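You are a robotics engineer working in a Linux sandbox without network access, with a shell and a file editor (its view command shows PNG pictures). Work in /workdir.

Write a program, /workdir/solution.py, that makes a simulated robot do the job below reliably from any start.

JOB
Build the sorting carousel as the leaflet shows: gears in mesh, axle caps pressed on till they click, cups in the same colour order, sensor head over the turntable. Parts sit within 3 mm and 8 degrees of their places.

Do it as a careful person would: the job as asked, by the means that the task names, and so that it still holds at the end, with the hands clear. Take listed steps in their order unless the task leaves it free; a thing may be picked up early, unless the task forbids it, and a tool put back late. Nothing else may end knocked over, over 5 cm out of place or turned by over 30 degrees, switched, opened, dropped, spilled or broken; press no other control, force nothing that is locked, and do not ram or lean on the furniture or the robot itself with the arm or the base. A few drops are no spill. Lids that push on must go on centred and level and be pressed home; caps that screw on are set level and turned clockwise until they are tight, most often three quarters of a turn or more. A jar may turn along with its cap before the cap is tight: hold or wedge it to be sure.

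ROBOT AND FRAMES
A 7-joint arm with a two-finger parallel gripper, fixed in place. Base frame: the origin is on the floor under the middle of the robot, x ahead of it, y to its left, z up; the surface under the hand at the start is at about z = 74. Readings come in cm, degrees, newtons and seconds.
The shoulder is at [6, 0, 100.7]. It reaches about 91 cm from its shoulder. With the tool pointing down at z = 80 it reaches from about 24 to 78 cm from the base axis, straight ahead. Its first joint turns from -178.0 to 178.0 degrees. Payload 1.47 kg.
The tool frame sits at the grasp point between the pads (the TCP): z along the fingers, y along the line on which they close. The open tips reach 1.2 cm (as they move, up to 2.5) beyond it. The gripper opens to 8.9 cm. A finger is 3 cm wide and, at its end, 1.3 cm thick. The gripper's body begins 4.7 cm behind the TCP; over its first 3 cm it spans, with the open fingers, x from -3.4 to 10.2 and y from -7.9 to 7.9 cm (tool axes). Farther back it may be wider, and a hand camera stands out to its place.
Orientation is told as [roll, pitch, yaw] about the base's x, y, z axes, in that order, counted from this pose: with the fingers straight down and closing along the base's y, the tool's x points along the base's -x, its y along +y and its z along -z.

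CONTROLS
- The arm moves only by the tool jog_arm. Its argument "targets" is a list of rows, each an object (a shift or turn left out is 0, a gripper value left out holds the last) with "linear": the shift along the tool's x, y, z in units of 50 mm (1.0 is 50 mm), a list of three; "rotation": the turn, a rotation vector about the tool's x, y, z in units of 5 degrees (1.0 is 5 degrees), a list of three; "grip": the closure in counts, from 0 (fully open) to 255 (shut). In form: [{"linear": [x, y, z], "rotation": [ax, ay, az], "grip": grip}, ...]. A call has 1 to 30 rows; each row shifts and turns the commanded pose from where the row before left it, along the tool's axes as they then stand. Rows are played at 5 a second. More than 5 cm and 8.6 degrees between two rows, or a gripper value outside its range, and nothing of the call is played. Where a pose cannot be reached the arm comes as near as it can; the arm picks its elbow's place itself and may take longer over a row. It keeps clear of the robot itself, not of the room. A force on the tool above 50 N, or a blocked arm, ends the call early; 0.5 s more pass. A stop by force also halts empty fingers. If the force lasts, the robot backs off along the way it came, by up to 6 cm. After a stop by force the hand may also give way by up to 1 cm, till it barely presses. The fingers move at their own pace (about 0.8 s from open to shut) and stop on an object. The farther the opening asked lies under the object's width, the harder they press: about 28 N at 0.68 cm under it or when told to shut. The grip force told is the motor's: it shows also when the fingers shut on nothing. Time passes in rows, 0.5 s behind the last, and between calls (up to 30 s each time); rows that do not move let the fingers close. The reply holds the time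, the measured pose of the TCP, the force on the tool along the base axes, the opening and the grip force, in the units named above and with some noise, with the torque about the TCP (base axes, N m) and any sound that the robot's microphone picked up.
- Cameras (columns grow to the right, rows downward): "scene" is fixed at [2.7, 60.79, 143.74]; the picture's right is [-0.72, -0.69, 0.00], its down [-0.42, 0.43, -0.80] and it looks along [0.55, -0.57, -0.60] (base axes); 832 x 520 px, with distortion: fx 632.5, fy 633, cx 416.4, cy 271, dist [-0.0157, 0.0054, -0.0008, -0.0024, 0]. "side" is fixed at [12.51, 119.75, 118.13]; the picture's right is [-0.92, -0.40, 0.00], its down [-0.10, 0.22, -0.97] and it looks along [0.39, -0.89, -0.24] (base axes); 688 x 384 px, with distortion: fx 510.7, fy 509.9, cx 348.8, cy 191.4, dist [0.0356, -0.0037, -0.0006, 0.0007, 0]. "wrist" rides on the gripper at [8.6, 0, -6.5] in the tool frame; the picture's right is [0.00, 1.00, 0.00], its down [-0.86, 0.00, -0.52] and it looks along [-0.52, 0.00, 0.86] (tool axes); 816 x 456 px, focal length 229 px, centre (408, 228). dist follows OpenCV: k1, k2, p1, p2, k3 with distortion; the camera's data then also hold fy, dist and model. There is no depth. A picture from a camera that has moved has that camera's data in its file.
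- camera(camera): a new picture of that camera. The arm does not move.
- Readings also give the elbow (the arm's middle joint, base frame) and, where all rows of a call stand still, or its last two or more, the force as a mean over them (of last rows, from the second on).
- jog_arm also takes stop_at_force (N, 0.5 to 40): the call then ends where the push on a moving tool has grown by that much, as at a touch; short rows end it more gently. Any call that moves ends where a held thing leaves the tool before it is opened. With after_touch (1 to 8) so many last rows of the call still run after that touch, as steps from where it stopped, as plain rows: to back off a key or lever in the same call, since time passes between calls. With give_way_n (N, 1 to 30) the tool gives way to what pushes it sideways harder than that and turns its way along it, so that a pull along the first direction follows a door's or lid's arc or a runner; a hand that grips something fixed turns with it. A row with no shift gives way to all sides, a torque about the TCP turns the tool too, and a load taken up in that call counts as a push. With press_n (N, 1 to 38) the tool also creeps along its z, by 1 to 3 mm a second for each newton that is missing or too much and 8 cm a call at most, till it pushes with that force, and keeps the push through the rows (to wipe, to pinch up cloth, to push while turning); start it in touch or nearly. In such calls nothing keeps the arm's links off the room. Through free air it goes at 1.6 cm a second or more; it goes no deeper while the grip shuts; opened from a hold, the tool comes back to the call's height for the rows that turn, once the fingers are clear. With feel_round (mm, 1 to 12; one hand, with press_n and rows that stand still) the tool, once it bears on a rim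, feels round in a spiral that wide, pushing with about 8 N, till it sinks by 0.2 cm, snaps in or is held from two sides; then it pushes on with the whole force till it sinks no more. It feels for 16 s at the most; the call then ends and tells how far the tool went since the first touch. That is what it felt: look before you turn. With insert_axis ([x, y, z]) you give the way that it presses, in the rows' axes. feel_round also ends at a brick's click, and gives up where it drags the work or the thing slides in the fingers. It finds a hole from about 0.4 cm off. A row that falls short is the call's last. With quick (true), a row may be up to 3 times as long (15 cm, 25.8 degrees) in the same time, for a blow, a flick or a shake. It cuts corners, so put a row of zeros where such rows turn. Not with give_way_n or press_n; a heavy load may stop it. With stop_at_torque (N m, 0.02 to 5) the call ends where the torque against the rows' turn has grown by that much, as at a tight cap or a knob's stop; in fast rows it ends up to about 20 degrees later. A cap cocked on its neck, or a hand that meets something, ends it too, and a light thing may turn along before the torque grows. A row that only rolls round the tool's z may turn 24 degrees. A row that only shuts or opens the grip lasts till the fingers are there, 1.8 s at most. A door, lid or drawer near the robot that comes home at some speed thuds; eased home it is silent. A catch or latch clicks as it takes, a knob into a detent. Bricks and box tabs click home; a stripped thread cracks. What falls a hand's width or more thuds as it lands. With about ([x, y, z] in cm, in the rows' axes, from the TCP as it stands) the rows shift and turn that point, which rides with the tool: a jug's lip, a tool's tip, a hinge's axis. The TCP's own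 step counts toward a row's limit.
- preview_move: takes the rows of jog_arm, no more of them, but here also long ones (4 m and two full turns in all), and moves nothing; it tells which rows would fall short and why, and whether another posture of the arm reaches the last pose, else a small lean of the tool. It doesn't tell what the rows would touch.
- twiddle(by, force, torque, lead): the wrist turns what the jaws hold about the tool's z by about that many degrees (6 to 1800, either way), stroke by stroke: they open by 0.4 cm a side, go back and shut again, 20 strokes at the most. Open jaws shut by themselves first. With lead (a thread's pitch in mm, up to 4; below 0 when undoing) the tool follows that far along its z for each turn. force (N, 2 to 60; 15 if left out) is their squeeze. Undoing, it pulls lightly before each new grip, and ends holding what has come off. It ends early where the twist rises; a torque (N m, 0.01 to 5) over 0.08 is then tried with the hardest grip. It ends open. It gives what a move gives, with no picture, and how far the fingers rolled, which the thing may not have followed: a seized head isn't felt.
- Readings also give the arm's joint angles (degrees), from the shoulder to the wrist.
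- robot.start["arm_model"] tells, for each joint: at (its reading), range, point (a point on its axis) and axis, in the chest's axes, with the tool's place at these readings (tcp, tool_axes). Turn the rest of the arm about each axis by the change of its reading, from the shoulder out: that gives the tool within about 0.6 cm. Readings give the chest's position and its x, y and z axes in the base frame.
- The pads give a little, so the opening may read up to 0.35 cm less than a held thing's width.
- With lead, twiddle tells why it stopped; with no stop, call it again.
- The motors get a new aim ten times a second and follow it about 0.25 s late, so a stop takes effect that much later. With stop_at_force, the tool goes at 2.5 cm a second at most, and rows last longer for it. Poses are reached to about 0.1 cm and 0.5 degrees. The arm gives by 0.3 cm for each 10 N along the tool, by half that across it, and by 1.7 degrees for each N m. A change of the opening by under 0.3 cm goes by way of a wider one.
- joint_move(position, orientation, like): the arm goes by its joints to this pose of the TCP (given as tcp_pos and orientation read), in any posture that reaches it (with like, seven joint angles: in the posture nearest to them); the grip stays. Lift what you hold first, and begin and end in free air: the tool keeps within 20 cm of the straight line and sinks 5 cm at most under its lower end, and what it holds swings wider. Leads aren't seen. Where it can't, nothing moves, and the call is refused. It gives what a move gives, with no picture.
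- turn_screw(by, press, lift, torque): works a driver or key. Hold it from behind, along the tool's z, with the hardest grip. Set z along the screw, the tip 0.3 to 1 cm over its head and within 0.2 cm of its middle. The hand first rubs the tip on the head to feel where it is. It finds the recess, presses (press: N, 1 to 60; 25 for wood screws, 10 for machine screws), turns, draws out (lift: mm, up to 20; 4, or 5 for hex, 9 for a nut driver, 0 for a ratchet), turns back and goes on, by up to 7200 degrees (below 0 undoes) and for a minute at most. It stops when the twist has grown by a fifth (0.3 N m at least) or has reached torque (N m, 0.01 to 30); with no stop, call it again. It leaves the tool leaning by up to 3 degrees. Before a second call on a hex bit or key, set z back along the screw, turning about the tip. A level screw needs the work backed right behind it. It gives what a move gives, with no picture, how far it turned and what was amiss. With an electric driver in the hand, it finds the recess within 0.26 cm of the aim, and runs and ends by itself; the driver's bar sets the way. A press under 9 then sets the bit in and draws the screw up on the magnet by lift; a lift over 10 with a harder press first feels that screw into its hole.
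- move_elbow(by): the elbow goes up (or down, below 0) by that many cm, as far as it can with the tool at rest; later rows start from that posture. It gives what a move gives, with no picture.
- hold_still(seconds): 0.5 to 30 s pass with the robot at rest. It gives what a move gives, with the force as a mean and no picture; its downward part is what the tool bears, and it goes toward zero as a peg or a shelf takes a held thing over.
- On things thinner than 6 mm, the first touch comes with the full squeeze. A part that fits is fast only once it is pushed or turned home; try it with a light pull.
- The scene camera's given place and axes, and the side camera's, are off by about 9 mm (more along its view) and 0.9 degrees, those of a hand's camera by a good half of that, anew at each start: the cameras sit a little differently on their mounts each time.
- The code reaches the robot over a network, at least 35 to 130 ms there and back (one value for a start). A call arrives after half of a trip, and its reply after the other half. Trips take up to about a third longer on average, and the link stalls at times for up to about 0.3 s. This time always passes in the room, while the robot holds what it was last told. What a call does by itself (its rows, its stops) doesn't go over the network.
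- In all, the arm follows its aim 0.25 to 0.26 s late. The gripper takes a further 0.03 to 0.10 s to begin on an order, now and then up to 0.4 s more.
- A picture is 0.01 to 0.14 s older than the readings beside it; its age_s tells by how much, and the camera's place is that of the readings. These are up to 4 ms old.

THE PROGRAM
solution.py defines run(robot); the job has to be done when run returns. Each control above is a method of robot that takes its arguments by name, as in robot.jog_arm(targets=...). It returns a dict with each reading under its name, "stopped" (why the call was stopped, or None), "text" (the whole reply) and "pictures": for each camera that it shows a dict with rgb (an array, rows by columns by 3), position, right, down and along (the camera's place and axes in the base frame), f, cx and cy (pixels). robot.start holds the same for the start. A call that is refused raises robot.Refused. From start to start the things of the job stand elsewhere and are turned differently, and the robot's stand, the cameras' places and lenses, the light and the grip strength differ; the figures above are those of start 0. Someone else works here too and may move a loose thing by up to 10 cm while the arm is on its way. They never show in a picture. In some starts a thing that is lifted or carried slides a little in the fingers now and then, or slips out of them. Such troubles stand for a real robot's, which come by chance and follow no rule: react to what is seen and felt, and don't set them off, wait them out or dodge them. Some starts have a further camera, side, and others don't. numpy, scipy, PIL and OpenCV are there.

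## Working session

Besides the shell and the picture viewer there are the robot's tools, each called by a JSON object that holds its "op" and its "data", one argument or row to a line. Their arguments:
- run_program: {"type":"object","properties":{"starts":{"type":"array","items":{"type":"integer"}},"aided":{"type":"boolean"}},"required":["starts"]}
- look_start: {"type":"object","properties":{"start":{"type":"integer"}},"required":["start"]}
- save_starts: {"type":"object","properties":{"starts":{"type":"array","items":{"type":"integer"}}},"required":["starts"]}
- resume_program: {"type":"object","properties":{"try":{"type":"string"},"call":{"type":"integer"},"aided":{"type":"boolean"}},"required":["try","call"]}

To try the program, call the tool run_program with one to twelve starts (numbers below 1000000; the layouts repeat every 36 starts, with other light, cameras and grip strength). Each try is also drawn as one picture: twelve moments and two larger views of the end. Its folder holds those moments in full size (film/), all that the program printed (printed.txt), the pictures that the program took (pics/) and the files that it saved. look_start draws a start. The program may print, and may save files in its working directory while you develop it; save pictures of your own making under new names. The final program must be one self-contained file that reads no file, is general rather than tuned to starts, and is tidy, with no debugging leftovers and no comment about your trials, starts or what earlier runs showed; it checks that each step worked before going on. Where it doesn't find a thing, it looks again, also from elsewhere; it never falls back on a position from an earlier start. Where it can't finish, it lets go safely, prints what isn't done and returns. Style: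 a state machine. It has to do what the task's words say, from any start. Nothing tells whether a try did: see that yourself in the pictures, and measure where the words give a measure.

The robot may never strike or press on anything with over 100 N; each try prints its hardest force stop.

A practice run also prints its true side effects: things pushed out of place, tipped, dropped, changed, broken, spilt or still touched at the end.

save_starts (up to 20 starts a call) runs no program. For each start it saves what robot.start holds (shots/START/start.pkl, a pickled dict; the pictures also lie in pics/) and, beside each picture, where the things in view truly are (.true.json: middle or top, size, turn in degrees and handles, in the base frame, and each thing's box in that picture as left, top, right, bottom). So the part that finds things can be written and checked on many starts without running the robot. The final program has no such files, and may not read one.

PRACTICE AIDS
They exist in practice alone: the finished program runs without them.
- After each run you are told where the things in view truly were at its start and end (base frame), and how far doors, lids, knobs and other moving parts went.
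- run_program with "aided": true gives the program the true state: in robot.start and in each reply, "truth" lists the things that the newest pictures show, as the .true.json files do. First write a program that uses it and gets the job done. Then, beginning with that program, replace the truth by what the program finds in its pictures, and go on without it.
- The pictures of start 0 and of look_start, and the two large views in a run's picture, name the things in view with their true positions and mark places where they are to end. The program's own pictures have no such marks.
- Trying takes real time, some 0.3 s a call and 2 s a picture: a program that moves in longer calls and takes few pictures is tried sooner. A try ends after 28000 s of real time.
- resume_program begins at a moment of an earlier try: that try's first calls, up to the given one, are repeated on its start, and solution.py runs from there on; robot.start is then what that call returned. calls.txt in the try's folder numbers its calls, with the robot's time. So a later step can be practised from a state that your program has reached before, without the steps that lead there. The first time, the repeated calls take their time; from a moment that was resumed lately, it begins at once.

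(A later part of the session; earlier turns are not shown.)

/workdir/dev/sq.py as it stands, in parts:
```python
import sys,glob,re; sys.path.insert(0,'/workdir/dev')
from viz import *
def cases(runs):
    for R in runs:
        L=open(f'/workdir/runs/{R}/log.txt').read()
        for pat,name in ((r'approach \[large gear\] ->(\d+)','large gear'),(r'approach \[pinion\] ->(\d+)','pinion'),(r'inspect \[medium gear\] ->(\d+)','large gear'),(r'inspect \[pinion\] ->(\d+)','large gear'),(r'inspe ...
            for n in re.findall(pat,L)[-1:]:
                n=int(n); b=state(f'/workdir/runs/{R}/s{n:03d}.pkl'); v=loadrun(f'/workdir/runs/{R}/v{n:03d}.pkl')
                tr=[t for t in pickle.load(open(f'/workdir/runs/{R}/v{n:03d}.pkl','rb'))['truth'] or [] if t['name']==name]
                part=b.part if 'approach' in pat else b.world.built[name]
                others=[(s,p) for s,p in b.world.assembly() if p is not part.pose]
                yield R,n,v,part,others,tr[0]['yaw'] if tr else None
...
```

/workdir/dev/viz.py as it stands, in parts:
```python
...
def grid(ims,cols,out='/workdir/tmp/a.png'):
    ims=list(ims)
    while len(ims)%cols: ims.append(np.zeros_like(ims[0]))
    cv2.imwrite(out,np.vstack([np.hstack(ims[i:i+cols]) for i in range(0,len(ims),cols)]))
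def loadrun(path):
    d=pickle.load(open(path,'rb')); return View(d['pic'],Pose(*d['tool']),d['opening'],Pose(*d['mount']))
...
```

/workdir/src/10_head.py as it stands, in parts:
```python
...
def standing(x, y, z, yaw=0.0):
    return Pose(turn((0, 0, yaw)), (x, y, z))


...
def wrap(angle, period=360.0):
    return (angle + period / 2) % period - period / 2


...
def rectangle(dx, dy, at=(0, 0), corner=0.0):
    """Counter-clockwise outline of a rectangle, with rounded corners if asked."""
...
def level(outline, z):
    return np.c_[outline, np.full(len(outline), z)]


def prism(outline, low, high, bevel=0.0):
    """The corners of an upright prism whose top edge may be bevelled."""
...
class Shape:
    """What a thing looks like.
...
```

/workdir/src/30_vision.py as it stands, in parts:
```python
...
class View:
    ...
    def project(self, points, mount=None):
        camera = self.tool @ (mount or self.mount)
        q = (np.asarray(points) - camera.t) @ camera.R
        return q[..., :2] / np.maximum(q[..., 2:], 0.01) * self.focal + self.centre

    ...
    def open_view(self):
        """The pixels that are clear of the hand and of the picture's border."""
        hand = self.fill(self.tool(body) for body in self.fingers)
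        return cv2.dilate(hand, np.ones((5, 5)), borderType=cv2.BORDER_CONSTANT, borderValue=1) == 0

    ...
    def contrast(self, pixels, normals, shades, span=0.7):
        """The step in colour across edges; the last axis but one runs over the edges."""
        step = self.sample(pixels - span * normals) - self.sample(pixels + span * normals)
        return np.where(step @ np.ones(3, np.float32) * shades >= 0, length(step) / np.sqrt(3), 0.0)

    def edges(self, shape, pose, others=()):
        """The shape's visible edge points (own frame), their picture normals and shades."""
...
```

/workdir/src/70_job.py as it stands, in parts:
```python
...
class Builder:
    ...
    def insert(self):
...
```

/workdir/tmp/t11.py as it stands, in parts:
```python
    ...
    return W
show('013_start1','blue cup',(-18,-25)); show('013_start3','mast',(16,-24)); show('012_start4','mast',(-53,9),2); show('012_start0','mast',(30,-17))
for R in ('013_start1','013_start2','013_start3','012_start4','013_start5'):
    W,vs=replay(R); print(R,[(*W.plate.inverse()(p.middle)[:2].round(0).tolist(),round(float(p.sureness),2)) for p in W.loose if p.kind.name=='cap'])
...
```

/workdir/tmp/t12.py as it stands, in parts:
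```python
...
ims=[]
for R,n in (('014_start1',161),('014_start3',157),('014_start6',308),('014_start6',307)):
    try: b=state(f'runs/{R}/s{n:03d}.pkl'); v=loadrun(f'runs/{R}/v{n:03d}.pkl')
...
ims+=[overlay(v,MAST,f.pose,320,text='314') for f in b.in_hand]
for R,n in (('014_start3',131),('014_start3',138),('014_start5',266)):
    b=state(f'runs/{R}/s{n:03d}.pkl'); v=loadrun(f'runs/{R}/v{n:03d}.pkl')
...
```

View /workdir/tmp/a.png

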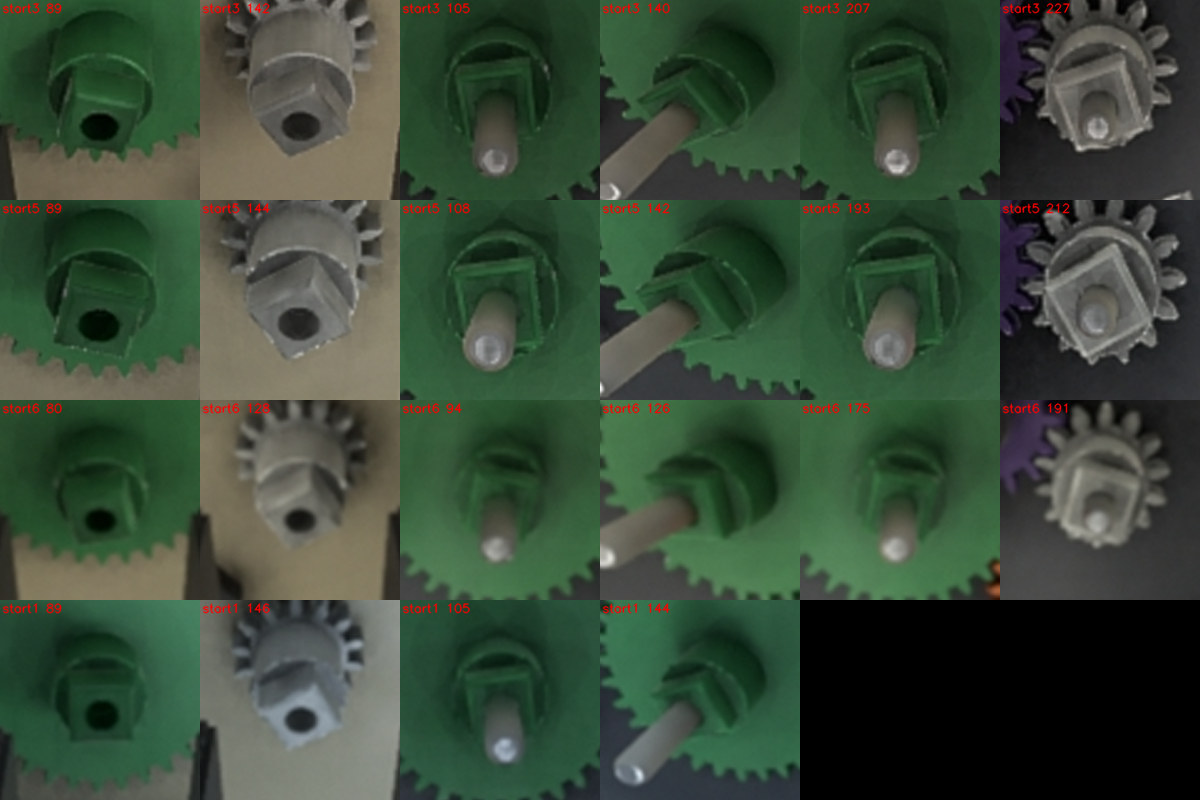

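```bash
cd /workdir; cat > tmp/t1.py <<'E'
import sys; sys.path.insert(0,'/workdir/dev')
from sq import *
body=prism(rectangle(1.6,1.6),2.8,3.8,0.1)
variants={
 'outline':Shape([(body,0)],spacing=.05),
 'o+top1.6':Shape([(body,0)],[(level(rectangle(1.6,1.6),3.7),0)],spacing=.05),
 'o+both':Shape([(body,0)],[(level(rectangle(1.6,1.6),3.7),0),(level(rectangle(1.4,1.4),3.8),0)],spacing=.05),
 'top':Shape([],[(level(rectangle(1.55,1.55),3.75),0)],spacing=.05),
}
def score(v,shape,pose,others,mode):
    own,n,sh=v.edges(shape,pose,others); px=v.project(pose(own))
    sh_=np.array(list(itertools.product((-.7,0,.7),repeat=2)))[:,None]
    c=v.contrast(px+sh_,n[None],sh); t=v.contrast(px+sh_,(n[:,::-1]*(1,-1))[None],sh)
    if mode==0: return (c/(c+20)).mean(1).max()
    if mode==1: return (c/(c+5)).mean(1).max()
    return ((c-t)/(c+t+4)).mean(1).max()
res={}
for R,n,v,part,others,y in cases(['014_start3','014_start5','014_start6','014_start1','013_start2','013_start1','013_start3','013_start5','012_start0','012_start4']):
    p=part.kind.pitch; step=p if part.kind.name=='large gear' else p/2
    pose=part.pose
    if 'inspect' and n in(140,) and R=='014_start3': pose=pose@standing(0,0,0,7.9)
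    A=np.arange(0,89,step); right=np.argmin(abs(wrap(pose.yaw+A-(pose.yaw if y is None else y),90)))
    row=[]
    for name,shape in variants.items():
        for mode in (0,1,2):
            s=np.array([score(v,shape,pose@standing(0,0,0,a),others,mode) for a in A]); m=(s[right]-np.delete(s,right).max())/s.std()
            res.setdefault((name,mode),[]).append(m); row.append(m)
    if min(row[6:9])<.15: print(R,n,part.kind.name,y is not None,np.round(row,1))
for k,m in res.items(): print(k,len(m),'wrong',sum(x<0 for x in m),'low',np.sort(m)[:4].round(2),'median',np.median(m).round(2))
E
python tmp/t1.py
```

```text
Traceback (most recent call last):
  File "/workdir/tmp/t1.py", line 26, in <module>
    s=np.array([score(v,shape,pose@standing(0,0,0,a),others,mode) for a in A]); m=(s[right]-np.delete(s,right).max())/s.std()
                ~~~~~^^^^^^^^^^^^^^^^^^^^^^^^^^^^^^^^^^^^^^^^^^^^
  File "/workdir/tmp/t1.py", line 11, in score
    own,n,sh=v.edges(shape,pose,others); px=v.project(pose(own))
             ~~~~~~~^^^^^^^^^^^^^^^^^^^
  File "/workdir/solution.py", line 396, in edges
    seen = self.shows(points)
  File "/workdir/solution.py", line 378, in shows
    return self.mask_at(self.open_view, self.project(points)[None])[0]
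           ~~~~~~~~~~~~^^^^^^^^^^^^^^^^^^^^^^^^^^^^^^^^^^^^^^^^^^^^
  File "/workdir/solution.py", line 375, in mask_at
    return cv2.remap(mask.view(np.uint8), grid[..., 0], grid[..., 1], cv2.INTER_NEAREST) > 0
           ~~~~~~~~~^^^^^^^^^^^^^^^^^^^^^^^^^^^^^^^^^^^^^^^^^^^^^^^^^^^^^^^^^^^^^^^^^^^^
cv2.error: OpenCV(4.12.0) /io/opencv/modules/imgproc/src/imgwarp.cpp:1821: error: (-215:Assertion failed) ((map1.type() == CV_32FC2 || map1.type() == CV_16SC2) && map2.empty()) || (map1.type() == CV_32FC1 && map2.type() == CV_32FC1) in function 'remap'
```

```bash
cd /workdir; sed -i "s/3.75),0)\],spacing/3.75),0)],[prism(rectangle(1,1),2.8,3)],spacing/" tmp/t1.py; python tmp/t1.py
```

```text
013_start2 103 large gear True [-1.7 -1.8 -1.5 -1.5 -1.7 -1.  -0.5 -0.5 -0.  -1.6 -1.3 -0.1]
013_start2 203 large gear True [ 0.5  0.2  0.6 -0.  -0.2  0.4  0.2  0.1  0.6 -0.4 -0.4  0.2]
013_start1 173 large gear True [-2.4 -2.9 -3.2 -1.7 -2.6 -2.8 -2.  -2.7 -3.  -1.2 -2.5 -2.6]
013_start5 168 large gear True [-1.4 -2.1 -2.3 -1.9 -2.5 -2.8 -3.3 -2.9 -2.8 -3.1 -3.1 -3. ]
('outline', 0) 34 wrong 3 low [-2.39 -1.65 -1.38  0.41] median 1.39
('outline', 1) 34 wrong 3 low [-2.85 -2.14 -1.76  0.22] median 1.13
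('outline', 2) 34 wrong 3 low [-3.19 -2.35 -1.45  0.65] median 1.16
('o+top1.6', 0) 34 wrong 4 low [-1.9  -1.72 -1.54 -0.  ] median 1.33
('o+top1.6', 1) 34 wrong 4 low [-2.64 -2.46 -1.65 -0.18] median 1.21
('o+top1.6', 2) 34 wrong 3 low [-2.81 -2.75 -0.98  0.36] median 1.17
('o+both', 0) 34 wrong 3 low [-3.26 -2.02 -0.45  0.18] median 1.25
('o+both', 1) 34 wrong 3 low [-2.94 -2.73 -0.46  0.05] median 1.17
('o+both', 2) 34 wrong 3 low [-2.98 -2.84 -0.03  0.59] median 1.18
('top', 0) 34 wrong 6 low [-3.08 -1.56 -1.22 -1.1 ] median 1.22
('top', 1) 34 wrong 6 low [-3.06 -2.48 -1.31 -0.82] median 1.1
('top', 2) 34 wrong 3 low [-3.   -2.58 -0.12  0.08] median 1.2
```

```bash
cd /workdir; python dev/sq.py 013_start2 013_start1 013_start5
```

```text
013_start2 87 large gear 18.4 108.0 0.4
013_start2 142 pinion 28.8 29.0 -0.2
013_start2 103 large gear 89.9 -180.0 -0.1
013_start2 140 large gear 89.9 -180.0 -0.1
013_start2 203 large gear 90.1 -180.0 0.1
013_start2 220 pinion 175.4 175.0 0.4
013_start1 105 large gear 7.0 8.0 -1.0
013_start1 173 large gear -89.0 -87.0 -2.0
013_start5 102 large gear 23.7 -65.0 -1.3
013_start5 168 large gear 45.7 -44.0 -0.3
```

View /workdir/tmp/a.png

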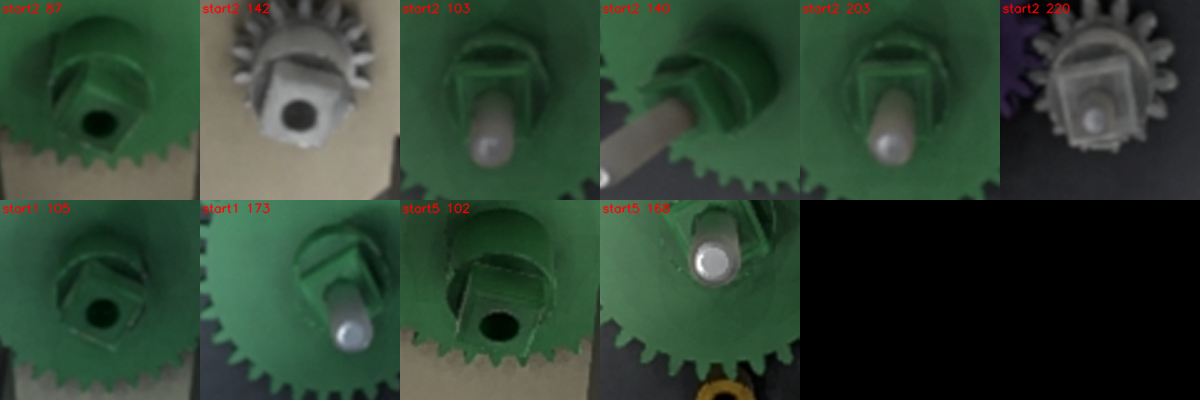

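```bash
cd /workdir; sed -i "s/itertools.product((-.7,0,.7),repeat=2)/itertools.product((-1.4,-.7,0,.7,1.4),repeat=2)/; s/'013_start1','013_start3','013_start5',//" tmp/t1.py; python tmp/t1.py
```

```text
013_start2 103 large gear True [-0.7 -0.4  0.4 -0.2 -0.1  0.4 -0.2 -0.2  0.6 -0.4 -0.3  0.4]
('outline', 0) 30 wrong 2 low [-0.68 -0.21  0.15  0.36] median 1.46
('outline', 1) 30 wrong 1 low [-0.42  0.01  0.39  0.63] median 1.26
('outline', 2) 30 wrong 0 low [0.36 0.67 0.75 0.76] median 1.19
('o+top1.6', 0) 30 wrong 1 low [-0.25  0.57  0.66  0.68] median 1.43
('o+top1.6', 1) 30 wrong 1 low [-0.14  0.56  0.64  0.75] median 1.29
('o+top1.6', 2) 30 wrong 0 low [0.39 0.71 0.87 0.89] median 1.21
('o+both', 0) 30 wrong 1 low [-0.22  0.32  0.39  0.46] median 1.29
('o+both', 1) 30 wrong 1 low [-0.24  0.35  0.48  0.53] median 1.17
('o+both', 2) 30 wrong 0 low [0.56 0.65 0.73 0.75] median 1.33
('top', 0) 30 wrong 3 low [-1.44 -1.24 -0.43  0.14] median 1.4
('top', 1) 30 wrong 4 low [-1.1  -0.97 -0.32 -0.04] median 1.31
('top', 2) 30 wrong 0 low [0.08 0.16 0.39 0.72] median 1.27
```

```bash
cd /workdir; python - <<'E'
import sys; sys.path.insert(0,'dev')
from viz import *
ims=[]
for R,n in (('014_start6',314),('014_start3',360),('014_start5',142),('014_start1',161)):
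    v=loadrun(f'runs/{R}/v{n}.pkl'); im=v.rgb.astype(np.uint8)[:,:,::-1].copy()
    cs,_=cv2.findContours(v.open_view.astype(np.uint8),cv2.RETR_LIST,cv2.CHAIN_APPROX_NONE); cv2.drawContours(im,cs,-1,(0,255,255),1)
    ims.append(im[130:,110:710]); print(R,v.mount.t,v.focal,v.opening)
grid(ims,2)
E
```

```text
Traceback (most recent call last):
  File "<stdin>", line 7, in <module>
AttributeError: 'View' object has no attribute 'opening'
```

View /workdir/tmp/a.png

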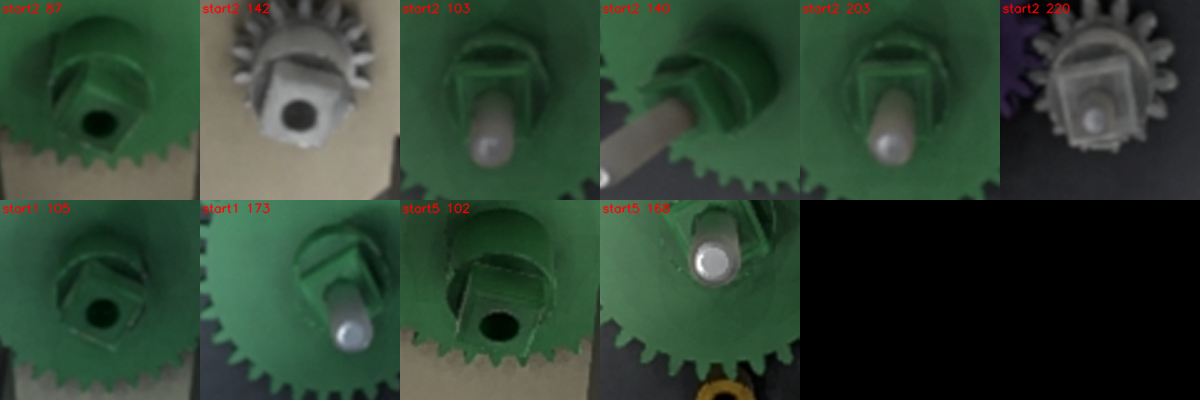

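```bash
cd /workdir; cat > tmp/t2.py <<'E'
import sys; sys.path.insert(0,'dev')
from viz import *
ims=[]
for R,n in (('014_start6',314),('014_start3',360),('014_start5',142),('014_start1',161)):
    v=loadrun(f'runs/{R}/v{n}.pkl'); im=v.rgb.astype(np.uint8)[:,:,::-1].copy()
    cs,_=cv2.findContours(v.open_view.astype(np.uint8),cv2.RETR_LIST,cv2.CHAIN_APPROX_NONE); cv2.drawContours(im,cs,-1,(0,255,255),1)
    ims.append(im[130:,110:710]); print(R,v.mount.t,v.focal)
grid(ims,2)
E
python tmp/t2.py
```

```text
014_start6 [ 9.054  0.239 -7.703] 228.8
014_start3 [ 8.703  0.113 -5.506] 228.8
014_start5 [ 7.2    0.533 -5.32 ] 228.8
014_start1 [ 8.937 -0.551 -7.322] 228.8
```

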